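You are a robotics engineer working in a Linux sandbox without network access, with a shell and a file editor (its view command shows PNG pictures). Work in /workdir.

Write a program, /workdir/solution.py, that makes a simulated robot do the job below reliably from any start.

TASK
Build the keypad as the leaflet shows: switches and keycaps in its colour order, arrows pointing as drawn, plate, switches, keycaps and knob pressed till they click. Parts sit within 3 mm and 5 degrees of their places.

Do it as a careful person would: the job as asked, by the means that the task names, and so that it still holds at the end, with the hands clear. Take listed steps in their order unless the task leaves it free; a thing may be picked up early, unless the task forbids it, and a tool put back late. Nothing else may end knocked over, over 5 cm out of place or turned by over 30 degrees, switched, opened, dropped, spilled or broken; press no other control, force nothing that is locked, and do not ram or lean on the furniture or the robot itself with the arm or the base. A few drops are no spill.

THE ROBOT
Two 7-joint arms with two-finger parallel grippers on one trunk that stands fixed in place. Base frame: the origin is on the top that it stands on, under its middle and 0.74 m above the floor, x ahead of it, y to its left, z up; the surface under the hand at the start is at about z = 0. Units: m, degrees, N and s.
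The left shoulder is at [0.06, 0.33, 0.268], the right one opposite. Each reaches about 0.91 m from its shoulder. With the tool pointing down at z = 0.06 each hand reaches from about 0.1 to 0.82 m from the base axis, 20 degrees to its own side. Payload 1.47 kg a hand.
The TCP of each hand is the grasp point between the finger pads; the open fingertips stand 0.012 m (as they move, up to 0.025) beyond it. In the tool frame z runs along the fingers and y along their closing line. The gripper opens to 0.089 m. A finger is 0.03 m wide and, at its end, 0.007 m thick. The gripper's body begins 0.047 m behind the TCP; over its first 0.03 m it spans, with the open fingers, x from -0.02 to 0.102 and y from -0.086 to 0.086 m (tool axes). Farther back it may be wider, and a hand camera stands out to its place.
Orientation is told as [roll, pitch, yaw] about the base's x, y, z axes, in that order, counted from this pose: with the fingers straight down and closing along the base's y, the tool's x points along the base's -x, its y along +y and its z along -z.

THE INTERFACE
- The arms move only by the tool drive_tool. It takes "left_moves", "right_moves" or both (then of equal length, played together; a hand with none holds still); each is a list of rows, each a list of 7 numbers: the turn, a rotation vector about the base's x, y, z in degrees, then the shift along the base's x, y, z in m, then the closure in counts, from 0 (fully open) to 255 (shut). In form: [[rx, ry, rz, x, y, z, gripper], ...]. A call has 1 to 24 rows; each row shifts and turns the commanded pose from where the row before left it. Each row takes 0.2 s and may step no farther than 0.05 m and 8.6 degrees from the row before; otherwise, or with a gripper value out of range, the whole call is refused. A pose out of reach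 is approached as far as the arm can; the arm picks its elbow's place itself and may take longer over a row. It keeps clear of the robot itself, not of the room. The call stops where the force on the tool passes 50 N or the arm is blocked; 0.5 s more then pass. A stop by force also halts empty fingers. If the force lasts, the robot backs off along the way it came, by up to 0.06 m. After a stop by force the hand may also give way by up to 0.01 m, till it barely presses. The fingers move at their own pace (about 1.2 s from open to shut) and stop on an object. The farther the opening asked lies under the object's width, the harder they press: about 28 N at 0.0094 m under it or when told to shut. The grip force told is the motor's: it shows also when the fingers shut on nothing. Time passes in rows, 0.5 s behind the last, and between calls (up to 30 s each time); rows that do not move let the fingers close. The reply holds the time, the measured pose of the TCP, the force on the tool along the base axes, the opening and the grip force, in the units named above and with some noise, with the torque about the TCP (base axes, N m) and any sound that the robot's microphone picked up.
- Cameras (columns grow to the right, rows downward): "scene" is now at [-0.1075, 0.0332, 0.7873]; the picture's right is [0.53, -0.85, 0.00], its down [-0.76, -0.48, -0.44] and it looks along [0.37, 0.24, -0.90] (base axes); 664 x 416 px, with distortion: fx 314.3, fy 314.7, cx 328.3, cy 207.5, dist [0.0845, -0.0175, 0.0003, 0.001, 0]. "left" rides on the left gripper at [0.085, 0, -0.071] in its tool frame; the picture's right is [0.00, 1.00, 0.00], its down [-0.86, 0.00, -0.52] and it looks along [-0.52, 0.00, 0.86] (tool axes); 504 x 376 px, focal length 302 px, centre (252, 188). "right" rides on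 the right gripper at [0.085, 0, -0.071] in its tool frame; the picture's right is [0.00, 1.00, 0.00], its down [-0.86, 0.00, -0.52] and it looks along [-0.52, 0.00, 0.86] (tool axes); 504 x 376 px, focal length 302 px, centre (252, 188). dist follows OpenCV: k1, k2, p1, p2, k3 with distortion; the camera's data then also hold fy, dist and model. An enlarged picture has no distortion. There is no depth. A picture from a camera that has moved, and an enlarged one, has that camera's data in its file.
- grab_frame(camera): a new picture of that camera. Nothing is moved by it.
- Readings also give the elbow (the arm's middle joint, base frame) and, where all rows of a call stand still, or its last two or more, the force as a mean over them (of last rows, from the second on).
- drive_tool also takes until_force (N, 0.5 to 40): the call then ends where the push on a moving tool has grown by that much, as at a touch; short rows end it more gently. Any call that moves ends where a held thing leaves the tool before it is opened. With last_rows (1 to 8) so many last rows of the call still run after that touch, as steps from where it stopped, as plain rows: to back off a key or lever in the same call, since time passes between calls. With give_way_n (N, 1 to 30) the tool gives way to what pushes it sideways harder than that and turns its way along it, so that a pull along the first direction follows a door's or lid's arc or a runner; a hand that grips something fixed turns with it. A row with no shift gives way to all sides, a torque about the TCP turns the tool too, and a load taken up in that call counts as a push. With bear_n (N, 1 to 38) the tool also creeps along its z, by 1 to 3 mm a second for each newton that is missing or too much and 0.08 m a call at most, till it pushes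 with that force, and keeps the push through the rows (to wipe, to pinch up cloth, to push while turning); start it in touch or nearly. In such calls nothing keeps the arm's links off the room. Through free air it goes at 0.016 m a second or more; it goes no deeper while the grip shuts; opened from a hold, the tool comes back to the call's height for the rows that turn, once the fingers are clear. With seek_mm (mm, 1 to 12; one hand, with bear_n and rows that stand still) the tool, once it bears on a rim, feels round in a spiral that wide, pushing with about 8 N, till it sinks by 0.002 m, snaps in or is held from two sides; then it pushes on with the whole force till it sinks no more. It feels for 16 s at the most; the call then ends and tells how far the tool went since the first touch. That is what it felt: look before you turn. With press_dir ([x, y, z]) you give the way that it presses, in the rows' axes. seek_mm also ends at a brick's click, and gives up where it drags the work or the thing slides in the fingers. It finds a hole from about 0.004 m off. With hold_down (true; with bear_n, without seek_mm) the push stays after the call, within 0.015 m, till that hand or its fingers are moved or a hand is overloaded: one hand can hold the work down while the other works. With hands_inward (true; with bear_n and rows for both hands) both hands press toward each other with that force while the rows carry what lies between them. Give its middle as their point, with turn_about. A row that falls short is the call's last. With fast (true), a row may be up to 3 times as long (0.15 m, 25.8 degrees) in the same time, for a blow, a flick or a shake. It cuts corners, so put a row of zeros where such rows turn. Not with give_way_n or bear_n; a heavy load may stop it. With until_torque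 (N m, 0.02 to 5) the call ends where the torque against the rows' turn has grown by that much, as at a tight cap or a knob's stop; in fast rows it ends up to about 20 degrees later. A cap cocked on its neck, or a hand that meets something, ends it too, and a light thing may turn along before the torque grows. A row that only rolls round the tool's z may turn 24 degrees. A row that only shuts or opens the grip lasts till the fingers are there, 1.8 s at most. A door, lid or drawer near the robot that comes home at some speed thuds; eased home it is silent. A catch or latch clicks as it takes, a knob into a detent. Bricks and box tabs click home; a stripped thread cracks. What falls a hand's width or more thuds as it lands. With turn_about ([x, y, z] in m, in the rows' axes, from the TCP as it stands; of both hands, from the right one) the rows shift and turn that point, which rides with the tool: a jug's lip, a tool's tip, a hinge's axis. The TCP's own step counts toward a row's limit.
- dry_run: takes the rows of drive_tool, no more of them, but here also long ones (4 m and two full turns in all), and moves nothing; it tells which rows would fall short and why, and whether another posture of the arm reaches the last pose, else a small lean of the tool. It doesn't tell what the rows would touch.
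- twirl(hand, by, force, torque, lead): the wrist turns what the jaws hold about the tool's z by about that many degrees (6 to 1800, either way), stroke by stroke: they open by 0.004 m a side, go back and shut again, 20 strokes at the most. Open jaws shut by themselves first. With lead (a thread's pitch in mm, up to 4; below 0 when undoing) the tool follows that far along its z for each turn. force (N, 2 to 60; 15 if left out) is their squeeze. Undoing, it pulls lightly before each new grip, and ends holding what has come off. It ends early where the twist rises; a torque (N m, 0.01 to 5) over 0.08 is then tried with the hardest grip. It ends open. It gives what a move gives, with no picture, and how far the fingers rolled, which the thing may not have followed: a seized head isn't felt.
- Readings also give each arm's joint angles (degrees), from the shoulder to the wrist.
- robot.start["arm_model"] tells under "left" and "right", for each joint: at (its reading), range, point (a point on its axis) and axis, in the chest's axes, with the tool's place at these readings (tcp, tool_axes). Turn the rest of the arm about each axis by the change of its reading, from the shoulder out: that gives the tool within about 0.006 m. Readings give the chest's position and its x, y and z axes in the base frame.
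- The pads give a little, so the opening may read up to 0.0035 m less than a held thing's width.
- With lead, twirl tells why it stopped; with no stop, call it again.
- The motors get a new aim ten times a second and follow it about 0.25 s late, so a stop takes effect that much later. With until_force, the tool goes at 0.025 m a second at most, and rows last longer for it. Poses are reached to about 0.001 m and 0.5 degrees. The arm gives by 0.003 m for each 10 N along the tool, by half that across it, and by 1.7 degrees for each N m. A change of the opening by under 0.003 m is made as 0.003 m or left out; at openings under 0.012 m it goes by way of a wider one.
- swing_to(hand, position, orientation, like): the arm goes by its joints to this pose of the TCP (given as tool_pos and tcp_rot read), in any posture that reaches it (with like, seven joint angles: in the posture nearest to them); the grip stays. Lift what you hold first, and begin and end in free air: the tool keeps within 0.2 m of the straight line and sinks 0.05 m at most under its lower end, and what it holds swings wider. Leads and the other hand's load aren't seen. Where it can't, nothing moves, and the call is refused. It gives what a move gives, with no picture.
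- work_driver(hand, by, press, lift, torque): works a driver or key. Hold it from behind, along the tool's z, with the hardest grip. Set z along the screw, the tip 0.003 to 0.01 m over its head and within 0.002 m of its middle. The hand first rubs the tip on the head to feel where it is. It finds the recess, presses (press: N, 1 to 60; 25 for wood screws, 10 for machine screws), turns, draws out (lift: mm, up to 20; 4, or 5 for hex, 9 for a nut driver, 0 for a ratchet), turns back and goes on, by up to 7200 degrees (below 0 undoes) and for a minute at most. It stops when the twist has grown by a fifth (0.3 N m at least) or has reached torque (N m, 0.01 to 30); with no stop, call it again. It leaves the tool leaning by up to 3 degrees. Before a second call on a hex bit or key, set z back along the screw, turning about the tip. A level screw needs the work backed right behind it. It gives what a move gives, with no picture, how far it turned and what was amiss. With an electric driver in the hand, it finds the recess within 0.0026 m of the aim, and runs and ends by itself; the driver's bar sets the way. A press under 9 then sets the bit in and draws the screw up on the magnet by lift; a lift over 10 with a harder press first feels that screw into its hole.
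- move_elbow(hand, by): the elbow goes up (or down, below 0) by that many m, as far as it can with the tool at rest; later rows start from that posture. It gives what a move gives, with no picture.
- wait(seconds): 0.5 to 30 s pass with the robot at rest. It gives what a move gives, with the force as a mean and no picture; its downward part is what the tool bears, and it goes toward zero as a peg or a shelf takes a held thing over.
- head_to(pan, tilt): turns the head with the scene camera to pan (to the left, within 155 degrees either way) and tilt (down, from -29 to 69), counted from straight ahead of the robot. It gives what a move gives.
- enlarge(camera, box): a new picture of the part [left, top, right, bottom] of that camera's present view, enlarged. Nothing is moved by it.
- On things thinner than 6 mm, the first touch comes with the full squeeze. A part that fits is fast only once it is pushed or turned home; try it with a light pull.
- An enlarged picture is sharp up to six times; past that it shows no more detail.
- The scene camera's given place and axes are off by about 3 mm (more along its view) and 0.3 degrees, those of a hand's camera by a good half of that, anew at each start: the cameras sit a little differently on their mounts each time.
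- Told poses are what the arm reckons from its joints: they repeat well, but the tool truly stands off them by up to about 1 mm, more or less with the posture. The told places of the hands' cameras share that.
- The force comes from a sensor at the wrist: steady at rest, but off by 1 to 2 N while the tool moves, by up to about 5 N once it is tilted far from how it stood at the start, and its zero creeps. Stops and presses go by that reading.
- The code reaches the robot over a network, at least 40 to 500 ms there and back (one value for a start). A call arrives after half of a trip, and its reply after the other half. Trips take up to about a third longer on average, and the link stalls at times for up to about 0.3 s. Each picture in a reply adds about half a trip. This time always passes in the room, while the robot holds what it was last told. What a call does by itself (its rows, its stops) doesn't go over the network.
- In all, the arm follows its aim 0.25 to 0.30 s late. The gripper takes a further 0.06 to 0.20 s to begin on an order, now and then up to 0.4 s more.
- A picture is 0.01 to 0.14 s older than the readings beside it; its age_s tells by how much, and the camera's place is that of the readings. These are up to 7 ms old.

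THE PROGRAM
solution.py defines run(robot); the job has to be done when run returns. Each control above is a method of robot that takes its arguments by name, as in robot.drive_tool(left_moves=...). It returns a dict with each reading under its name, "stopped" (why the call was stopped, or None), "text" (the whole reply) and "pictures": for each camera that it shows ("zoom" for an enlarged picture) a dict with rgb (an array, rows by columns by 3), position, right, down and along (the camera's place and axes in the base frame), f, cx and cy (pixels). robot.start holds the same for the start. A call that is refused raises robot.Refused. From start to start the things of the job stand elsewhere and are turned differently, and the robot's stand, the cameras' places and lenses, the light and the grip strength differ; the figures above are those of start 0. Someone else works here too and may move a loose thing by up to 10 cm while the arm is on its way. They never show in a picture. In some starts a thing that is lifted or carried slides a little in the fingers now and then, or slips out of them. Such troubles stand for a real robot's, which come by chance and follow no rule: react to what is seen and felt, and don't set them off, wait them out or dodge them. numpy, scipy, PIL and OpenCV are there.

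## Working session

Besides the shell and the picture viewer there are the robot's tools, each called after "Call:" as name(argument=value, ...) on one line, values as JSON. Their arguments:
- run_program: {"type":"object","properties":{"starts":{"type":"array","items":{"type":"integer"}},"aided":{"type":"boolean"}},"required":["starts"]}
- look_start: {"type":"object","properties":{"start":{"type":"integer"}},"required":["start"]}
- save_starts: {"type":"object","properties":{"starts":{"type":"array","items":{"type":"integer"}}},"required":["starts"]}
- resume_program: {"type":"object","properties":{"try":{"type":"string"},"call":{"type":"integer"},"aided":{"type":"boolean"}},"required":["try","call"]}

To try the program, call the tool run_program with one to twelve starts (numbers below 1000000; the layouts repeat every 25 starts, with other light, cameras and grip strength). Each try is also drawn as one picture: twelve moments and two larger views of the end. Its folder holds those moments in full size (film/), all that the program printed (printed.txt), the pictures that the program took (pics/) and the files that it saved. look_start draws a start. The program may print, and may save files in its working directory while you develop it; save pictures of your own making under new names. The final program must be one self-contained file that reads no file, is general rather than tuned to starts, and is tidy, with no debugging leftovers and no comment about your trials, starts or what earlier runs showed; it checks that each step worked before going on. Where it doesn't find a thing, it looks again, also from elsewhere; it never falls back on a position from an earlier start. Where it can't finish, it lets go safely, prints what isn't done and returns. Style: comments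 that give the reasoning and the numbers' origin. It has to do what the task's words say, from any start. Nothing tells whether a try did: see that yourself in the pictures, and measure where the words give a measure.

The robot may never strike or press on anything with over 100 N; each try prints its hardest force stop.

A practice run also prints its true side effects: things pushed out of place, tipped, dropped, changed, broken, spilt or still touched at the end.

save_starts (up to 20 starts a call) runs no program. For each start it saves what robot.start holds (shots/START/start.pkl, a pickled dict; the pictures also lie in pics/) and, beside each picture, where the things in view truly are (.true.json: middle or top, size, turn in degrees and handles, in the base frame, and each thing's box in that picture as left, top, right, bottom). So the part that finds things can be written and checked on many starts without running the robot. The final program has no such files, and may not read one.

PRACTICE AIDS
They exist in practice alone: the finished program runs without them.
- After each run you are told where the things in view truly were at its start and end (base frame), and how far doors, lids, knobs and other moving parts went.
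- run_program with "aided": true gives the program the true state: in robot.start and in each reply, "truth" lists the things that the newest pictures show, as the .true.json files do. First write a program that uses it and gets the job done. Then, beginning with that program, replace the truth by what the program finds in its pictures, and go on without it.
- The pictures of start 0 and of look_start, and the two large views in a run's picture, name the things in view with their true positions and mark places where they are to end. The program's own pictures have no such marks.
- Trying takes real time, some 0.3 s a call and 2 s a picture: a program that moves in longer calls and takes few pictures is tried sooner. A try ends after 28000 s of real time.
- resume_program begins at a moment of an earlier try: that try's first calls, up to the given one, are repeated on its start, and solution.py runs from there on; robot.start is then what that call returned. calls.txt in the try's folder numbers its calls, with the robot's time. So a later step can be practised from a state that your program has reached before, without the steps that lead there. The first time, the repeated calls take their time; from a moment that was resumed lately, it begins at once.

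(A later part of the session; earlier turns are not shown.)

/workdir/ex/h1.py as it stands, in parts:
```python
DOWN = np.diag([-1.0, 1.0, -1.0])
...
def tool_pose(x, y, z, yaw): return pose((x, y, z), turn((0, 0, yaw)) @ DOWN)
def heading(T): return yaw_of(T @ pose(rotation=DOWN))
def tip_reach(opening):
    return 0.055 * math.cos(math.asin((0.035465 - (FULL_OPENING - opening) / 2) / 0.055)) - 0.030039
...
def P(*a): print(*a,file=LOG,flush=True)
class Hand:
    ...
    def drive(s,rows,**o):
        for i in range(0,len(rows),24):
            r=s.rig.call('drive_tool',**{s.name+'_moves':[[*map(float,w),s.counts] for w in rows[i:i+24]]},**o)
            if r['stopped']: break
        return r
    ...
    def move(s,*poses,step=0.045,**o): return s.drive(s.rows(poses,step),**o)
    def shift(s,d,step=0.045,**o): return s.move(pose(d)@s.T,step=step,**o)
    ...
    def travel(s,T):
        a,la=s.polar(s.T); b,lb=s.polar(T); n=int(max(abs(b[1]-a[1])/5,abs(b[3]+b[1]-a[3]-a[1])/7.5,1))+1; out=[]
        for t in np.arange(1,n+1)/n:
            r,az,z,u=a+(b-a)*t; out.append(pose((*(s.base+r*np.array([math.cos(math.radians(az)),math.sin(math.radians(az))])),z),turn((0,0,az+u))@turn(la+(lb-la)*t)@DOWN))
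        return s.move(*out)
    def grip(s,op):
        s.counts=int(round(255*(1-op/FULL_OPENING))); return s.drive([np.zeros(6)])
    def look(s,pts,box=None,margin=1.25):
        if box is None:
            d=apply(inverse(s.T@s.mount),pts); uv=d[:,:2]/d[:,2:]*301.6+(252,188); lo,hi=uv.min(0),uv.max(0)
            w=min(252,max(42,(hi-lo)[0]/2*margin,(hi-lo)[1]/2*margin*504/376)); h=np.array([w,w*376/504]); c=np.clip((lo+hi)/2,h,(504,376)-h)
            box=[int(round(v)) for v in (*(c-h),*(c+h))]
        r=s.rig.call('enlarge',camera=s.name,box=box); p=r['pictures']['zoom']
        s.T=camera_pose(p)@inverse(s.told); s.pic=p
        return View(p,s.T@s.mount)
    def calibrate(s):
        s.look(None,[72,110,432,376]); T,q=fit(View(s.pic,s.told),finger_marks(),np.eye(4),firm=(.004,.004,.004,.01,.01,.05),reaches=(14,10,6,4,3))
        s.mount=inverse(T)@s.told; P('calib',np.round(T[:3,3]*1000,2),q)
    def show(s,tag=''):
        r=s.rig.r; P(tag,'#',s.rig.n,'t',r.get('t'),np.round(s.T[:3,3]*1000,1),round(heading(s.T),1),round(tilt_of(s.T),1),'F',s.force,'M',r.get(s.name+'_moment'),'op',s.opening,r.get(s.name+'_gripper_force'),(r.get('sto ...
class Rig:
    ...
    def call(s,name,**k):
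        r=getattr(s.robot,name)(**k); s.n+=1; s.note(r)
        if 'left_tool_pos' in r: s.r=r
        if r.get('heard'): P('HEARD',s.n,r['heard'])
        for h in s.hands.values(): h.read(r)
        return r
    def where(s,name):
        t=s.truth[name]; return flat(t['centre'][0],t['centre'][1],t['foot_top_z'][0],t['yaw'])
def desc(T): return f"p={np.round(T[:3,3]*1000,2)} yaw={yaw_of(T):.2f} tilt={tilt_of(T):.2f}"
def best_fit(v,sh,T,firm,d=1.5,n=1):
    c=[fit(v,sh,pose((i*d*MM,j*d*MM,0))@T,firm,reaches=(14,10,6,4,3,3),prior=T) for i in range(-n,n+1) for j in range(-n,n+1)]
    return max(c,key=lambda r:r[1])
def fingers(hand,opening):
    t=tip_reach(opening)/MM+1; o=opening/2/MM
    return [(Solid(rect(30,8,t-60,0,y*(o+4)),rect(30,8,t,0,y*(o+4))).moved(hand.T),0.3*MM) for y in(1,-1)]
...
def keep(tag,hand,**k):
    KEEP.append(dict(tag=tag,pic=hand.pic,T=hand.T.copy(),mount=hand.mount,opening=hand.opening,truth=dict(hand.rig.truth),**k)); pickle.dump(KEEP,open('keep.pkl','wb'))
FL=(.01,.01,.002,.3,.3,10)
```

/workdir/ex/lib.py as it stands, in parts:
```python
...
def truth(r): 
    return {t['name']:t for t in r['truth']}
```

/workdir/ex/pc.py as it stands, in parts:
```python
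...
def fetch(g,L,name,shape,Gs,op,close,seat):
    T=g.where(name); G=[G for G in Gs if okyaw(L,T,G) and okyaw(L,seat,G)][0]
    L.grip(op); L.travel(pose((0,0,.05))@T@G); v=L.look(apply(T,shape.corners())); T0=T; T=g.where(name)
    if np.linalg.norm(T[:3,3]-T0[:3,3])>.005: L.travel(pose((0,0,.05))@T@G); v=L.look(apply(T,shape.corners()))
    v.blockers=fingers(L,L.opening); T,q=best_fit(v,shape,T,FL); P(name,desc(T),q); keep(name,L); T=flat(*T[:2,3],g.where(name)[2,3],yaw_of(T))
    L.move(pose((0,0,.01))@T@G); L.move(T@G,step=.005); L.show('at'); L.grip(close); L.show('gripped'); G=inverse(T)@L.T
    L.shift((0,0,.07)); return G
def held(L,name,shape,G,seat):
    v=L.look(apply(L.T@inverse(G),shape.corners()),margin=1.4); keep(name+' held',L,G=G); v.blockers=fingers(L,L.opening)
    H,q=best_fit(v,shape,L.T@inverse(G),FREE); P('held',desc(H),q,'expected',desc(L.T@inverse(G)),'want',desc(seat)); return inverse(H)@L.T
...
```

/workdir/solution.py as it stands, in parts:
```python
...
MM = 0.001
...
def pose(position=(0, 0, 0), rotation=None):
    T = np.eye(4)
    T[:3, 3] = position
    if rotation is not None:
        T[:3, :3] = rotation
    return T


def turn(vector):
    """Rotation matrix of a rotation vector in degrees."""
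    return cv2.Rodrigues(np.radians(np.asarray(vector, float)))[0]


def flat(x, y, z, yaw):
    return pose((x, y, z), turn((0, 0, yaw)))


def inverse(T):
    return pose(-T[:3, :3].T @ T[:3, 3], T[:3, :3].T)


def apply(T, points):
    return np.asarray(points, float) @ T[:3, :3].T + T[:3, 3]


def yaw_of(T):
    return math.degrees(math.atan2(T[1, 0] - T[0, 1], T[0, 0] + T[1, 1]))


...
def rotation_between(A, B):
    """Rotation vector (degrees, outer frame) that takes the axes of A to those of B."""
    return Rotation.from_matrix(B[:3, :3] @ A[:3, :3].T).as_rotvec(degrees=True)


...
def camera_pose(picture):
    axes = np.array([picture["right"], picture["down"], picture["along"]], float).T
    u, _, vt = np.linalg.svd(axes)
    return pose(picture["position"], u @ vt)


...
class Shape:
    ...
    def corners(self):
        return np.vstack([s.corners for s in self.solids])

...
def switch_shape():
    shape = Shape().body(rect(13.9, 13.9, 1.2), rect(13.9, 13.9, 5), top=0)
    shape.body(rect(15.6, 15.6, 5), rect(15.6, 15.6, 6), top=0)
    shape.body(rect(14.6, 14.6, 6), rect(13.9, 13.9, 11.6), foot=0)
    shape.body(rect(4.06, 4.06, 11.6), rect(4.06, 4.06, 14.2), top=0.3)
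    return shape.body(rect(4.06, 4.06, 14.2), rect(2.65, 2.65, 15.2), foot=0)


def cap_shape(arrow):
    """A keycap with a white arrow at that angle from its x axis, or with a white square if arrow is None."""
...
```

Call:
resume_program(try="016_start8", call=139, aided=true)

```text
start 8: the program ran to its end; ended at 282 s after 74 calls; force stops 0; side effects: none; picture: runs/017_start8/film.png
truly, at the start (base frame, m): keypad case middle [0.359, 0.181, 0.01], turned -159.0 degrees; keypad board middle [0.238, 0.153, 0.01], turned -67.0 degrees; switch plate middle [0.328, 0.018, 0.017], turned -87.0 degrees; red key switch middle [0.185, -0.02, 0.008], turned 98.0 degrees; green keycap middle [0.122, 0.256, 0.006], turned -96.0 degrees; orange keycap middle [0.412, 0.304, 0.01], turned 21.0 degrees; purple keycap middle [0.2, 0.241, 0.006], turned -95.0 degrees; teal keycap middle [0.404, 0.375, 0.012], turned -106.0 degrees; volume knob middle [0.172, 0.06, 0.008], turned -92.0 degrees; leaflet middle [0.567, 0.134, 0.133], turned -90.0 degrees; plate holder middle [0.328, 0.018, 0.007], turned -87.0 degrees; switch holder middle [0.301, 0.375, 0.003], turned -93.0 degrees; phone case pack middle [0.798, -0.034, 0.248], turned -90.0 degrees; scrap tray middle [0.36, -0.19, 0.013], turned -90.0 degrees; earphone pack middle [0.787, -0.187, 0.248], turned -90.0 degrees; holder pack middle [0.8, -0.034, 0.488], turned -90.0 degrees
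truly, at the end (base frame, m): keypad case middle [0.359, 0.181, 0.01], turned -159.0 degrees; keypad board middle [0.359, 0.181, 0.022], turned -159.0 degrees; switch plate middle [0.359, 0.181, 0.019], turned -159.0 degrees; red key switch middle [0.185, -0.02, 0.008], turned 98.0 degrees; brown key switch middle [0.28, 0.385, 0.014], turned 89.0 degrees; green keycap middle [0.122, 0.256, 0.006], turned -96.0 degrees; orange keycap middle [0.412, 0.304, 0.01], turned 21.0 degrees; purple keycap middle [0.2, 0.241, 0.006], turned -95.0 degrees; volume knob middle [0.322, 0.167, 0.03], turned -160.0 degrees; plate holder middle [0.328, 0.018, 0.007], turned -87.0 degrees; switch holder middle [0.301, 0.375, 0.003], turned -93.0 degrees; leaflet middle [0.567, 0.134, 0.133], turned -90.0 degrees; scrap tray middle [0.36, -0.19, 0.013], turned -90.0 degrees; new lens middle [0.25, -0.23, 0.012], turned -90.0 degrees; leaflet middle [0.599, -0.4, 0.133], turned -90.0 degrees; clear dome middle [0.395, -0.503, 0.026], turned -90.0 degrees
```

```bash
cd /workdir && cat $(ls -d runs/* | tail -1)/log.txt | cut -c1-240
```

```text
held p=[384.49 189.05  41.94] yaw=-159.99 tilt=0.90 0.852825730139137 expected p=[383.85 188.89  39.87] yaw=-159.57 tilt=0.03 want p=[383.4 189.2  27.6] yaw=-159.40 tilt=0.00
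in # 6 t 200.0 [377.6 188.1  60.2] -159.6 0.1 F [ 0.1  0.2 -0.1] M [-0.03, 0.02, 0.01] op 0.0182 21.2  []
p=[383.2  190.13  33.13] yaw=-159.60 tilt=0.14
in # 7 t 201.1 [377.6 187.8  59.4] -159.6 0.1 F [ 0.3  0.2 -0.2] M [-0.03, 0.04, 0.01] op 0.0182 21.3  []
p=[383.2  189.83  32.33] yaw=-159.60 tilt=0.14
in # 8 t 202.1 [378.  187.9  56.8] -159.6 0.1 F [ 0.1  0.  -0.2] M [-0.01, 0.02, 0.02] op 0.0182 21.3  []
p=[383.6  189.93  29.73] yaw=-159.60 tilt=0.14
in # 9 t 203.2 [377.9 187.7  56. ] -159.6 0.1 F [-0.1 -0.2 -0.1] M [0.02, -0.01, 0.02] op 0.0182 21.6  []
p=[383.5  189.73  28.93] yaw=-159.60 tilt=0.14
in # 10 t 204.3 [378.  187.8  55.1] -159.6 0.1 F [ 0.3 -0.2  0.1] M [0.01, 0.04, 0.02] op 0.0182 21.3  []
p=[383.6  189.83  28.03] yaw=-159.60 tilt=0.14
in # 11 t 205.4 [378.1 187.9  54. ] -159.6 0.1 F [0.3 0.  0.3] M [-0.02, 0.03, 0.01] op 0.0182 21.2  []
p=[383.7  189.93  26.93] yaw=-159.60 tilt=0.14
in # 12 t 206.4 [378.2 187.9  53.9] -159.6 0.2 F [-0.7  0.3  2.4] M [-0.02, -0.02, 0.01] op 0.0182 21.1  []
p=[383.86 189.9   26.84] yaw=-159.60 tilt=0.20
cap p=[384.42 189.36  28.83] yaw=-159.81 tilt=0.17 0.89125176554746 {'name': 'teal keycap', 'centre': [0.383, 0.19, 0.033], 'size': [0.018, 0.018, 0.011], 'yaw': -159.0, 'tilt': 0, 'foot_top_z': [0.028, 0.039]}
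touch # 19 t 215.1 [383.4 188.6  63. ] -159.5 0.2 F [0.4 0.1 0.6] M [-0.01, 0.07, 0.01] op 0.0 21.6 stopped in row 5 (left hand): the force on the tool changed by as much []
push # 20 t 216.2 [383.5 188.5  62.9] -159.5 0.2 F [-0.3  0.1  2.9] M [0.02, 0.08, 0.01] op 0.0 21.6  []
push # 21 t 217.2 [383.8 188.3  62.8] -159.5 0.2 F [-2.5  1.2  7.9] M [0.0, 0.12, 0.0] op 0.0 22.1  []
push # 22 t 218.4 [383.8 188.4  62.8] -159.6 0.2 F [-3.2  0.1 10.1] M [-0.03, 0.17, -0.01] op 0.0 22.5  []
push # 23 t 219.4 [383.8 188.3  62.7] -159.6 0.3 F [-3.8  1.  14.2] M [0.06, 0.17, -0.02] op 0.0 22.1  []
push # 24 t 220.5 [383.8 188.3  62.7] -159.6 0.2 F [-5.   1.9 17.1] M [0.03, 0.21, -0.02] op 0.0 21.4  []
push # 25 t 221.6 [383.8 188.2  62.6] -159.6 0.4 F [-5.1  3.2 21.2] M [0.12, 0.23, -0.02] op 0.0 22.1  []
push # 26 t 222.6 [383.8 188.2  62.6] -159.6 0.4 F [-5.7  2.  23.2] M [0.07, 0.24, -0.03] op 0.0 21.8  []
push # 27 t 223.7 [383.8 188.2  62.5] -159.6 0.4 F [-7.   2.6 25.8] M [0.05, 0.23, -0.04] op 0.0 22.5  []
push # 28 t 224.8 [383.7 188.2  62.5] -159.6 0.6 F [-6.7  2.4 29.2] M [0.06, 0.22, -0.03] op 0.0 22.0  []
cap p=[384.46 189.65  28.57] yaw=-159.78 tilt=0.22 0.8650616742163274 {'name': 'teal keycap', 'centre': [0.383, 0.19, 0.033], 'size': [0.018, 0.018, 0.011], 'yaw': -159.0, 'tilt': 0, 'foot_top_z': [0.028, 0.039]}
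volume knob p=[171.45  59.24   0.24] yaw=-91.52 tilt=0.23 0.671393396036173
at # 37 t 237.7 [171.4  59.2  28.4] 88.6 0.2 F [ 0.3 -0.1  0.1] M [0.0, 0.04, 0.01] op 0.034 0.0  []
gripped # 38 t 239.4 [171.4  59.3  28.4] 88.6 0.2 F [ 0.15 -0.01  0.17] M [-0.04, 0.01, 0.02] op 0.0201 25.3  []
held p=[321.63 165.85  41.23] yaw=-160.62 tilt=0.36 0.7221062911007472 expected p=[321.75 165.56  40.78] yaw=-159.40 tilt=0.22 want p=[321.96 166.13  23.  ] yaw=-159.40 tilt=0.00
in # 44 t 247.4 [321.9 166.4  61.5] 20.7 0.7 F [0.3 0.  0. ] M [0.0, 0.04, 0.01] op 0.0201 25.4  []
p=[321.7  166.49  33.1 ] yaw=-159.42 tilt=0.45
in # 45 t 248.6 [321.9 166.2  60.3] 20.7 0.7 F [ 0.   0.1 -0.1] M [-0.02, 0.0, 0.01] op 0.0201 25.4  []
p=[321.7  166.29  31.9 ] yaw=-159.42 tilt=0.45
in # 46 t 249.7 [322.  166.3  60. ] 20.7 0.6 F [ 0.4 -0.3  1.1] M [-0.01, 0.06, 0.01] op 0.0201 25.0  []
p=[321.82 166.34  31.6 ] yaw=-159.42 tilt=0.36
in # 47 t 250.8 [322.1 166.   59.5] 20.7 0.6 F [-0.9  0.1  4.6] M [-0.02, 0.07, 0.01] op 0.0201 25.6  []
p=[321.92 166.04  31.1 ] yaw=-159.42 tilt=0.36
in # 48 t 251.8 [322.3 166.   59.5] 20.7 0.6 F [-0.6  0.   4.3] M [-0.04, 0.08, 0.01] op 0.0201 25.8  []
p=[322.12 166.04  31.1 ] yaw=-159.42 tilt=0.36
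in # 49 t 252.9 [321.3 166.3  55.4] 20.6 0.7 F [ 0.1 -0.2 -0.2] M [0.02, 0.02, 0.01] op 0.0201 25.4  []
p=[321.1  166.39  27.  ] yaw=-159.52 tilt=0.45
in # 50 t 254.0 [321.7 166.1  54.3] 20.7 0.7 F [ 0.2 -0.1 -0.2] M [0.0, 0.03, 0.01] op 0.0201 25.3  []
p=[321.5  166.19  25.9 ] yaw=-159.42 tilt=0.45
in # 51 t 255.1 [321.9 166.2  53.1] 20.7 0.7 F [ 0.1  0.2 -0.1] M [-0.03, 0.01, 0.01] op 0.0201 25.4  []
p=[321.7  166.29  24.7 ] yaw=-159.42 tilt=0.45
in # 52 t 256.1 [322.  166.2  52.2] 20.7 0.7 F [ 0.2 -0.1  0.1] M [-0.01, 0.01, 0.02] op 0.0201 25.6  []
p=[321.8  166.29  23.8 ] yaw=-159.42 tilt=0.45
in # 53 t 257.3 [322.1 166.1  52. ] 20.7 0.6 F [-0.1  0.   2.5] M [0.0, 0.01, 0.02] op 0.0201 25.7  []
p=[321.92 166.14  23.6 ] yaw=-159.42 tilt=0.36
in # 54 t 258.3 [322.3 165.8  51.9] 20.7 0.6 F [-1.   0.3  5.4] M [0.03, 0.08, 0.02] op 0.0201 25.7  []
p=[322.12 165.84  23.5 ] yaw=-159.42 tilt=0.36
in # 55 t 259.4 [322.4 165.7  51.8] 20.6 0.5 F [-2.1 -0.9  7.5] M [0.0, 0.03, 0.02] op 0.0201 24.8  []
p=[322.24 165.69  23.4 ] yaw=-159.52 tilt=0.28
{'name': 'volume knob', 'centre': [0.323, 0.166, 0.031], 'size': [0.02, 0.02, 0.015], 'yaw': -160.0, 'tilt': 0, 'foot_top_z': [0.024, 0.039]}
touch # 62 t 269.2 [322.9 166.4  63.2] 20.7 0.2 F [ 0.3 -0.1  0.7] M [0.01, 0.08, 0.02] op 0.0 22.3 stopped in row 6 (left hand): the force on the tool changed by as much []
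push # 63 t 270.3 [323.  166.3  63.1] 20.7 0.2 F [-0.1  0.1  2.5] M [0.0, 0.1, 0.01] op 0.0 21.9  []
push # 64 t 271.4 [323.  166.3  62.8] 20.6 0.2 F [-1.9 -0.4  7. ] M [-0.04, 0.12, 0.02] op 0.0 22.4  []
push # 65 t 272.5 [323.2 166.2  62.7] 20.7 0.4 F [-0.9  1.1  9.6] M [0.01, 0.14, 0.01] op 0.0 22.2  []
push # 66 t 273.6 [323.1 165.9  62.7] 20.7 0.3 F [-3.3  2.2 14.9] M [0.06, 0.17, 0.01] op 0.0 22.2  []
push # 67 t 274.7 [323.2 165.8  62.6] 20.7 0.3 F [-4.5  3.  17.7] M [0.09, 0.17, 0.01] op 0.0 21.5  []
push # 68 t 275.8 [323.2 165.9  62.5] 20.7 0.4 F [-5.2  2.  19.2] M [0.0, 0.19, 0.01] op 0.0 21.9  []
push # 69 t 276.8 [323.2 165.8  62.4] 20.7 0.4 F [-5.   3.9 24. ] M [0.06, 0.2, 0.01] op 0.0 21.9  []
HEARD 70 snap
push # 70 t 277.9 [322.8 166.2  61.5] 20.7 0.4 F [-5.1  2.2 24.5] M [0.06, 0.22, 0.0] op 0.0 21.9  [('heard', 'snap')]
{'name': 'volume knob', 'centre': [0.322, 0.167, 0.03], 'size': [0.02, 0.02, 0.015], 'yaw': -160.0, 'tilt': 0, 'foot_top_z': [0.023, 0.038]}
```

```bash
cd /workdir && cat > ex/p7.py <<'E'
def press(L,T,top=44):
    L.move(pose((0,0,.012))@T); L.move(pose((0,0,.005))@T); r=L.shift((0,0,-.012),step=.002,until_force=3); L.show('touch')
    while L.force[2]<top-4:
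        f=L.force; r=L.drive([(0,0,0,f[0]*.0001-.0000,f[1]*.0001,-.0015)]); L.show('push')
        if r['stopped'] or r.get('heard'): break
    L.drive([(0,0,0,0,0,.02)])
def run(robot):
    np.set_printoptions(suppress=True)
    g=Rig(robot); L=g.hands['left']; R=g.hands['right']; K=pickle.load(open('/workdir/runs/013_start8/keep.pkl','rb')); L.mount=K[0]['mount']; L.told=inverse(K[0]['T'])@camera_pose(K[0]['pic']); g.truth.update(K[6]['truth'])
    R.told=L.told; R.mount=L.told; L.counts=170
    L.shift((0,0,.04)); C=flat(.3594,.1802,0,-159.4)
    g.truth['brown key switch']=dict(centre=[.28,.385,.014],foot_top_z=[.006,.021],yaw=89); g.truth['purple keycap']=dict(centre=[.2,.241,.006],foot_top_z=[0,.011],yaw=-95)
    sh=switch_shape(); seat=C@flat(-.007,0,.016,0)
    G=fetch(g,L,'brown key switch',sh,[tool_pose(.005,0,.0063+tip_reach(.014),a) for a in(0,180)],.028,.005,seat)
    L.travel(pose((0,0,.05))@seat@G); L.move(pose((0,0,.012))@seat@G); held(L,'switch',sh,G,seat); L.move(pose((0,0,.007))@seat@G)
    for i in range(15):
        r=L.drive([(0,0,0,0,0,-.0015)]); L.show('in'); P(desc(L.T@inverse(G)))
        if L.force[2]>35 or r.get('heard'): break
    L.drive([(0,0,0,0,0,L.force[2]*.0003)]); L.grip(.022); L.shift((0,0,.08))
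    L.travel(tool_pose(.1,.7,.3,270)); R.travel(tool_pose(.15,.12,.15,-95)); R.calibrate()
    sh=cap_shape(-90); seat=C@flat(-.007,0,.0276,0)
    G=fetch(g,R,'purple keycap',sh,[tool_pose(.0065,0,.0008+tip_reach(.018),a) for a in(0,180)],.032,.009,seat)
    R.travel(pose((0,0,.05))@seat@G); R.move(pose((0,0,.012))@seat@G); held(R,'cap',sh,G,seat); R.move(pose((0,0,.006))@seat@G)
    for i in range(12):
        r=R.drive([(0,0,0,0,0,-.0015)]); R.show('in'); P(desc(R.T@inverse(G)))
        if R.force[2]>5 or r.get('heard'): break
    R.grip(.026); R.shift((0,0,.03)); v=R.look(apply(seat,sh.corners()),margin=2); keep('cap loose',R); P(g.truth['purple keycap'])
    R.grip(0); press(R,seat@tool_pose(0,0,.012+.0243,heading(R.T)-yaw_of(seat)))
    R.grip(.03); v=R.look(apply(seat,sh.corners()),margin=2); keep('cap in',R); P(g.truth['purple keycap']); R.shift((0,0,.04))
E
cat src/[a-d]*.py ex/h1.py ex/pc.py ex/p7.py > solution.py
```

```text
(no output)
```

Call:
resume_program(try="016_start8", call=132, aided=true)

```text
start 8: the program ran to its end; ended at 293 s after 83 calls; force stops 0; side effects: none; picture: runs/018_start8/film.png
truly, at the start (base frame, m): keypad case middle [0.359, 0.181, 0.01], turned -159.0 degrees; keypad board middle [0.238, 0.153, 0.01], turned -67.0 degrees; switch plate middle [0.328, 0.018, 0.017], turned -87.0 degrees; red key switch middle [0.185, -0.02, 0.008], turned 98.0 degrees; green keycap middle [0.122, 0.256, 0.006], turned -96.0 degrees; orange keycap middle [0.412, 0.304, 0.01], turned 21.0 degrees; purple keycap middle [0.2, 0.241, 0.006], turned -95.0 degrees; teal keycap middle [0.404, 0.375, 0.012], turned -106.0 degrees; volume knob middle [0.172, 0.06, 0.008], turned -92.0 degrees; leaflet middle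 [0.567, 0.134, 0.133], turned -90.0 degrees; plate holder middle [0.328, 0.018, 0.007], turned -87.0 degrees; switch holder middle [0.301, 0.375, 0.003], turned -93.0 degrees; phone case pack middle [0.798, -0.034, 0.248], turned -90.0 degrees; scrap tray middle [0.36, -0.19, 0.013], turned -90.0 degrees; earphone pack middle [0.787, -0.187, 0.248], turned -90.0 degrees; holder pack middle [0.8, -0.034, 0.488], turned -90.0 degrees
truly, at the end (base frame, m): keypad case middle [0.359, 0.181, 0.01], turned -159.0 degrees; keypad board middle [0.36, 0.18, 0.022], turned -159.0 degrees; switch plate middle [0.359, 0.181, 0.019], turned -159.0 degrees; red key switch middle [0.185, -0.02, 0.008], turned 98.0 degrees; blue key switch middle [0.384, 0.19, 0.024], turned -159.0 degrees; brown key switch middle [0.366, 0.183, 0.024], turned -159.0 degrees; green keycap middle [0.122, 0.256, 0.006], turned -96.0 degrees; orange keycap middle [0.412, 0.304, 0.01], turned 21.0 degrees; purple keycap middle [0.2, 0.241, 0.006], turned -95.0 degrees; teal keycap middle [0.404, 0.375, 0.012], turned -106.0 degrees; volume knob middle [0.172, 0.06, 0.008], turned -92.0 degrees; plate holder middle [0.328, 0.018, 0.007], turned -87.0 degrees; leaflet middle [0.567, 0.134, 0.133], turned -90.0 degrees; switch holder middle [0.301, 0.375, 0.003], turned -93.0 degrees; scrap tray middle [0.36, -0.19, 0.013], turned -90.0 degrees; new lens middle [0.25, -0.23, 0.012], turned -90.0 degrees
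```

```bash
cd /workdir && cat $(ls -d runs/* | tail -1)/log.txt | cut -c1-200
```

```text
brown key switch p=[280.26 384.6    4.86] yaw=88.77 tilt=0.08 0.8991503723585041
at # 6 t 192.1 [280.7 389.9  37.7] 88.4 0.4 F [ 0.3 -0.2  0.1] M [0.01, 0.04, 0.02] op 0.0267 0.1  []
gripped # 7 t 193.8 [280.5 389.8  37.5] 88.4 0.4 F [ 0.2  -0.02  0.08] M [-0.01, -0.01, 0.02] op 0.0145 26.3  []
held p=[365.63 182.5   27.09] yaw=-158.45 tilt=2.29 0.7916604384500419 expected p=[365.56 183.1   27.53] yaw=-159.33 tilt=0.28 want p=[365.95 182.66  16.  ] yaw=-159.40 tilt=0.00
in # 13 t 202.9 [361.2 181.2  52.7] -159.7 0.7 F [0.  0.  0.1] M [-0.01, 0.0, 0.02] op 0.0145 26.0  []
p=[365.96 182.86  21.17] yaw=-159.33 tilt=0.30
in # 14 t 204.0 [361.1 181.1  51.5] -159.7 0.7 F [ 0.   0.1 -0.1] M [-0.02, -0.01, 0.01] op 0.0145 25.7  []
p=[365.86 182.76  19.97] yaw=-159.33 tilt=0.30
in # 15 t 205.1 [361.2 181.2  50.4] -159.7 0.7 F [ 0.3  0.  -0.1] M [-0.01, 0.04, 0.02] op 0.0145 26.2  []
p=[365.96 182.86  18.87] yaw=-159.33 tilt=0.30
in # 16 t 206.1 [361.2 181.   48.8] -159.7 0.7 F [ 0.3 -0.1  0.3] M [0.0, 0.03, 0.01] op 0.0145 25.4  []
p=[365.96 182.66  17.27] yaw=-159.33 tilt=0.30
in # 17 t 207.2 [361.3 180.9  48.6] -159.7 0.7 F [-2.1  0.5  5.7] M [0.07, 0.06, 0.05] op 0.0145 25.6  []
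p=[366.06 182.56  17.07] yaw=-159.33 tilt=0.30
in # 18 t 208.3 [361.3 180.9  48.6] -159.6 0.7 F [-3.3  0.9  8.4] M [0.11, 0.09, 0.06] op 0.0145 25.0  []
p=[366.06 182.57  17.07] yaw=-159.23 tilt=0.30
in # 19 t 209.4 [361.3 180.9  48.5] -159.6 0.6 F [-5.5  2.2 13.9] M [0.09, 0.12, 0.09] op 0.0145 26.1  []
p=[366.09 182.64  16.98] yaw=-159.23 tilt=0.22
in # 20 t 210.4 [361.3 180.8  48.5] -159.6 0.6 F [-6.6  2.5 16.7] M [0.14, 0.15, 0.11] op 0.0145 26.1  []
p=[366.09 182.54  16.98] yaw=-159.23 tilt=0.22
in # 21 t 211.5 [361.3 180.8  48.4] -159.5 0.6 F [-7.8  3.  19.3] M [0.15, 0.14, 0.12] op 0.0145 25.9  []
p=[366.09 182.55  16.88] yaw=-159.13 tilt=0.22
HEARD 22 snap
in # 22 t 212.6 [361.1 180.9  47.8] -159.6 0.7 F [-9.2  3.6 22.4] M [0.22, 0.18, 0.08] op 0.0145 26.6  [('heard', 'snap')]
p=[365.87 182.69  16.28] yaw=-159.23 tilt=0.28
calib [ 0.49 -0.95  1.16] 0.781890443242038
purple keycap p=[199.7  241.83   1.69] yaw=-95.33 tilt=0.22 0.9306200490834118
at # 33 t 234.2 [184.4 201.9  95.2] -94.9 0.1 F [-0.2  0.4  0.2] M [-0.05, -0.02, 0.0] op 0.032 0.1  [('right hand out of reach, approached as far as the arm can', 'row 1 (row 1: the arm would meet th
gripped # 34 t 235.9 [184.4 202.   95.4] -94.9 0.1 F [-0.16  0.51  0.07] M [-0.06, -0.01, 0.0] op 0.0099 0.1  []
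held p=[363.98 181.83  20.89] yaw=-160.25 tilt=16.30 0.2769531122783623 expected p=[363.99 184.17  38.9 ] yaw=-159.74 tilt=0.19 want p=[365.95 182.66  27.6 ] yaw=-159.40 tilt=0.00
in # 40 t 243.8 [325.7 177.6 128.4] -158.8 0.1 F [0.1 0.9 0.7] M [-0.12, 0.02, -0.01] op 0.0099 0.1  []
p=[368.35 181.44  33.07] yaw=-159.23 tilt=0.10
in # 41 t 244.8 [325.5 177.9 126.2] -158.8 0.1 F [-0.2  0.4  0.8] M [-0.06, -0.01, -0.01] op 0.0099 0.1  []
p=[368.15 181.74  30.87] yaw=-159.23 tilt=0.10
in # 42 t 245.9 [325.8 177.8 125.3] -158.8 0.1 F [-0.1  0.9  0.5] M [-0.12, -0.01, 0.0] op 0.0099 0.1  []
p=[368.45 181.64  29.97] yaw=-159.23 tilt=0.10
in # 43 t 247.0 [325.6 178.  123.1] -158.8 0.1 F [0.1 0.8 0.2] M [-0.11, 0.02, 0.0] op 0.0099 0.0  []
p=[368.25 181.84  27.77] yaw=-159.23 tilt=0.10
in # 44 t 248.1 [325.6 177.9 122.2] -158.8 0.1 F [-0.2  0.8  0.3] M [-0.12, -0.02, 0.0] op 0.0099 0.0  []
p=[368.25 181.74  26.87] yaw=-159.23 tilt=0.10
in # 45 t 249.1 [325.6 177.9 120.4] -158.8 0.1 F [0.3 0.5 0.6] M [-0.07, 0.06, 0.0] op 0.0099 0.1  []
p=[368.25 181.74  25.07] yaw=-159.23 tilt=0.10
in # 46 t 250.2 [325.7 178.1 119.2] -158.8 0.1 F [0.  0.3 0.3] M [-0.03, 0.02, 0.0] op 0.0099 0.0  []
p=[368.35 181.94  23.87] yaw=-159.23 tilt=0.10
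in # 47 t 251.3 [325.5 178.2 117.5] -158.8 0.1 F [-0.3  0.8  0. ] M [-0.12, -0.03, 0.0] op 0.0099 0.0  []
p=[368.15 182.04  22.17] yaw=-159.23 tilt=0.10
in # 48 t 252.3 [325.5 177.9 116.2] -158.8 0.1 F [0.1 0.7 0.5] M [-0.1, 0.03, 0.0] op 0.0099 0.1  []
p=[368.15 181.74  20.87] yaw=-159.23 tilt=0.10
in # 49 t 253.4 [325.7 178.1 114. ] -158.8 0.1 F [ 0.1  0.5 -0.1] M [-0.06, 0.02, 0.0] op 0.0099 0.1  []
p=[368.35 181.94  18.67] yaw=-159.23 tilt=0.10
in # 50 t 254.5 [325.7 178.1 113.1] -158.8 0.1 F [-0.2  0.7  0.1] M [-0.1, -0.02, 0.0] op 0.0099 0.1  []
p=[368.35 181.94  17.77] yaw=-159.23 tilt=0.10
in # 51 t 255.6 [325.5 178.2 112.1] -158.8 0.1 F [0.  0.5 0.4] M [-0.07, 0.02, 0.0] op 0.0099 0.1  []
p=[368.15 182.04  16.77] yaw=-159.23 tilt=0.10
{'name': 'purple keycap', 'centre': [0.2, 0.241, 0.006], 'size': [0.018, 0.018, 0.011], 'yaw': -95.0, 'tilt': 0, 'foot_top_z': [0.0, 0.011]}
touch # 58 t 265.0 [366.3 182.7  57.1] -158.8 0.1 F [0.1 0.3 0.4] M [-0.04, 0.02, 0.0] op 0.0 22.5  []
push # 59 t 266.1 [366.4 183.   55.6] -158.7 0.0 F [-0.2  0.4  1.7] M [-0.06, 0.0, -0.01] op 0.0 21.6  []
push # 60 t 267.1 [366.4 183.   55.5] -158.7 0.0 F [-0.9 -0.7  4.4] M [-0.12, 0.02, -0.01] op 0.0 21.3  []
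push # 61 t 268.2 [366.4 183.1  55.5] -158.7 0.0 F [-1.3 -1.8  6.1] M [-0.14, 0.05, -0.01] op 0.0 22.0  []
push # 62 t 269.3 [366.4 183.1  55.4] -158.7 0.0 F [-2.  -2.7  8.1] M [-0.19, 0.06, -0.01] op 0.0 21.7  []
push # 63 t 270.4 [366.4 183.   55.4] -158.7 0.1 F [-1.8 -2.  10. ] M [-0.18, 0.04, -0.01] op 0.0 22.4  []
push # 64 t 271.5 [366.4 183.   55.3] -158.7 0.2 F [-2.3 -3.1 11.9] M [-0.16, 0.04, -0.01] op 0.0 21.9  []
push # 65 t 272.6 [366.4 183.1  55.3] -158.7 0.2 F [-3.2 -4.9 15.3] M [-0.23, 0.09, -0.01] op 0.0 21.5  []
push # 66 t 273.7 [366.3 183.1  55.2] -158.8 0.3 F [-2.5 -5.  16.4] M [-0.21, 0.06, 0.0] op 0.0 21.8  []
push # 67 t 274.8 [366.4 183.   55.2] -158.7 0.4 F [-3.5 -5.2 19.4] M [-0.24, 0.06, -0.01] op 0.0 22.3  []
push # 68 t 275.8 [366.3 183.   55.2] -158.8 0.6 F [-2.5 -4.7 20.3] M [-0.23, 0.06, 0.0] op 0.0 22.0  []
push # 69 t 277.0 [366.3 183.   55.1] -158.8 0.6 F [-3.4 -6.7 24.1] M [-0.27, 0.09, 0.0] op 0.0 22.3  []
push # 70 t 278.0 [366.3 183.   55.1] -158.7 0.6 F [-4.3 -6.  24.8] M [-0.24, 0.02, -0.01] op 0.0 21.6  []
push # 71 t 279.1 [366.3 182.9  55.1] -158.8 0.8 F [-3.4 -6.2 27.6] M [-0.28, 0.08, 0.0] op 0.0 22.1  []
push # 72 t 280.2 [366.3 182.9  55.1] -158.7 0.9 F [-3.9 -5.4 28.4] M [-0.26, 0.07, -0.01] op 0.0 21.7  []
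push # 73 t 281.3 [366.2 182.9  55.1] -158.7 1.1 F [-3.2 -6.2 31.2] M [-0.27, 0.12, 0.0] op 0.0 22.2  []
push # 74 t 282.4 [366.2 182.8  55.1] -158.7 1.3 F [-2.8 -4.8 31.3] M [-0.21, 0.06, 0.0] op 0.0 22.5  []
push # 75 t 283.4 [366.3 182.6  55.4] -158.7 1.3 F [-4.  -6.4 35. ] M [-0.3, 0.06, 0.0] op 0.0 22.0  []
push # 76 t 284.5 [366.3 182.6  55.4] -158.7 1.3 F [-4.3 -7.4 36.9] M [-0.31, 0.1, -0.01] op 0.0 21.7  []
push # 77 t 285.6 [366.2 182.5  55.4] -158.7 1.6 F [-4.  -6.9 38.8] M [-0.26, 0.1, 0.0] op 0.0 21.9  []
push # 78 t 286.7 [366.2 182.5  55.4] -158.8 1.7 F [-3.4 -6.7 39.9] M [-0.26, 0.04, 0.0] op 0.0 21.3  []
push # 79 t 287.7 [366.2 182.5  55.4] -158.7 1.8 F [-3.9 -5.8 41. ] M [-0.23, 0.01, 0.0] op 0.0 22.4  []
{'name': 'purple keycap', 'centre': [0.2, 0.241, 0.006], 'size': [0.018, 0.018, 0.011], 'yaw': -95.0, 'tilt': 0, 'foot_top_z': [0.0, 0.011]}
```

```bash
cd /workdir
cat > ex/p8.py <<'E'
import re
def limit(h,direction,rel,lean,z):
    a=math.radians(direction); e=np.array([math.cos(a),math.sin(a),0]); t=np.array([-e[1],e[0],0]); o=np.array([.06,.33,z])
    R=turn(t*lean)@turn((0,0,direction+rel))@DOWN
    T=pose(o+e*.17-R[:,2]*.024,R); A=pose(e*.04+(0,0,.05))@T
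    rows=[np.r_[rotation_between(h.T,A),A[:3,3]-h.T[:3,3]],np.r_[0,0,0,T[:3,3]-A[:3,3]]]+[np.r_[0,0,0,-e*.005]]*22
    r=h.rig.robot.dry_run(**{h.name+'_moves':[[*map(float,w),h.counts] for w in rows]})['text']
    m=re.search(r'\(row (\d+): (.*?); short by ([\d.]+) m',r)
    return 'all' if not m else f"{170-5*(int(m[1])-3)}{m[2].split()[-2][:3]}"
def run(robot):
    np.set_printoptions(suppress=True)
    g=Rig(robot); L=g.hands['left']; R=g.hands['right']
    R.travel(tool_pose(.35,-.27,.3,200)); L.travel(tool_pose(.3,.25,.2,180)); L.calibrate()
    sh=cap_shape(90)
    for tip,lean,off in ((2.5,0,0),(4,0,0),(6,0,0),(0.8,20,-12),(0.8,20,-6),(0.8,20,0),(0.8,12,8)):
        L.grip(.03); T=flat(.404,.375,.006,-106) if tip==2.5 else T
        L.travel(pose((0,0,.05))@T@tool_pose(0,0,.024,0)); v=L.look(apply(T,sh.corners()),margin=2); v.blockers=fingers(L,L.opening); T,q=best_fit(v,sh,g.where('teal keycap'),FL); T=flat(*T[:2,3],.006,yaw_of(T))
        G=pose((0,0,(tip+15*math.sin(math.radians(lean))*.85)*MM))@tool_pose(0,0,0,0)@pose((off*MM,0,0))@pose(rotation=turn((0,-lean,0)))@pose((0,0,-tip_reach(.018)))
        L.move(pose((0,0,.02))@T@G); L.move(T@G,step=.004,until_force=4); L.show(f'at {tip,lean,off}'); L.grip(.009); L.show('gripped'); G=inverse(T)@L.T; A=L.T.copy()
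        L.shift((0,0,.03)); L.show('up'); held(L,'cap',sh,G,T); P(g.truth['teal keycap'])
        L.move(pose((0,0,.004))@A); L.move(A,step=.002,until_force=3); L.grip(.03); L.shift((0,0,.04))
    L.shift((0,0,.08))
    for d in (-20,-80):
        for rel in (180,150,135,90):
            a=math.radians(d); L.travel(tool_pose(.06+.27*math.cos(a),.33+.27*math.sin(a),.13,d+rel))
            P('own',d,rel,L.joints,[(lean,[limit(L,d,rel,lean,z+.013*math.sin(math.radians(lean))) for z in(.001,)]) for lean in (10,15,20,25,30,40)])
    L.travel(tool_pose(.4,.4,.3,190))
    for park in (110,):
        a=math.radians(park); L.travel(tool_pose(.06+.45*math.cos(a),.33+.45*math.sin(a),.35,park+180))
        g.call('swing_to',hand='left',position=[.06+.52*math.cos(a),.33+.52*math.sin(a),.38],orientation=[0,0,park-180],like=[-park,5,0,90,0,85,0]); P(L.joints)
        R.grip(.03)
        for d in (-80,-50,-20):
            for rel in (180,135,225,90,270):
                if not 30<(d+rel-75)%360<330: continue
                R.travel(tool_pose(.22,.16,.13,d+rel))
                P('other',d,rel,R.joints,[(lean,[limit(R,d,rel,lean,z+.013*math.sin(math.radians(lean))) for z in(.001,)]) for lean in (0,10,15,20,25,30)])
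E
cat src/[a-d]*.py ex/h1.py ex/pc.py ex/p8.py > solution.py
```

```text
(no output)
```

Call:
run_program(starts=[8], aided=true)

```text
start 8: the program ran to its end; ended at 240 s after 229 calls; force stops 0; side effects: none; picture: runs/019_start8/film.png
truly, at the start (base frame, m): keypad case middle [0.359, 0.181, 0.01], turned -159.0 degrees; keypad board middle [0.238, 0.153, 0.01], turned -67.0 degrees; switch plate middle [0.328, 0.018, 0.017], turned -87.0 degrees; red key switch middle [0.185, -0.02, 0.008], turned 98.0 degrees; green keycap middle [0.122, 0.256, 0.006], turned -96.0 degrees; orange keycap middle [0.412, 0.304, 0.01], turned 21.0 degrees; purple keycap middle [0.2, 0.241, 0.006], turned -95.0 degrees; teal keycap middle [0.404, 0.375, 0.012], turned -106.0 degrees; volume knob middle [0.172, 0.06, 0.008], turned -92.0 degrees; leaflet middle [0.567, 0.134, 0.133], turned -90.0 degrees; plate holder middle [0.328, 0.018, 0.007], turned -87.0 degrees; switch holder middle [0.301, 0.375, 0.003], turned -93.0 degrees; phone case pack middle [0.798, -0.034, 0.248], turned -90.0 degrees; scrap tray middle [0.36, -0.19, 0.013], turned -90.0 degrees; earphone pack middle [0.787, -0.187, 0.248], turned -90.0 degrees; holder pack middle [0.8, -0.034, 0.488], turned -90.0 degrees
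truly, at the end (base frame, m): keypad case middle [0.359, 0.181, 0.01], turned -159.0 degrees; keypad board middle [0.238, 0.153, 0.01], turned -67.0 degrees; switch plate middle [0.328, 0.018, 0.017], turned -87.0 degrees; red key switch middle [0.185, -0.02, 0.008], turned 98.0 degrees; blue key switch middle [0.337, 0.437, 0.014], turned -159.0 degrees; brown key switch middle [0.28, 0.385, 0.014], turned 89.0 degrees; green keycap middle [0.122, 0.256, 0.006], turned -96.0 degrees; orange keycap middle [0.413, 0.304, 0.01], turned 19.0 degrees; purple keycap middle [0.2, 0.241, 0.006], turned -95.0 degrees; teal keycap middle [0.404, 0.375, 0.012], turned -105.0 degrees; volume knob middle [0.172, 0.06, 0.008], turned -92.0 degrees; plate holder middle [0.328, 0.018, 0.007], turned -87.0 degrees; switch holder middle [0.301, 0.375, 0.003], turned -93.0 degrees; leaflet middle [0.567, 0.134, 0.133], turned -90.0 degrees; scrap tray middle [0.36, -0.19, 0.013], turned -90.0 degrees; new lens middle [0.25, -0.23, 0.012], turned -90.0 degrees
```

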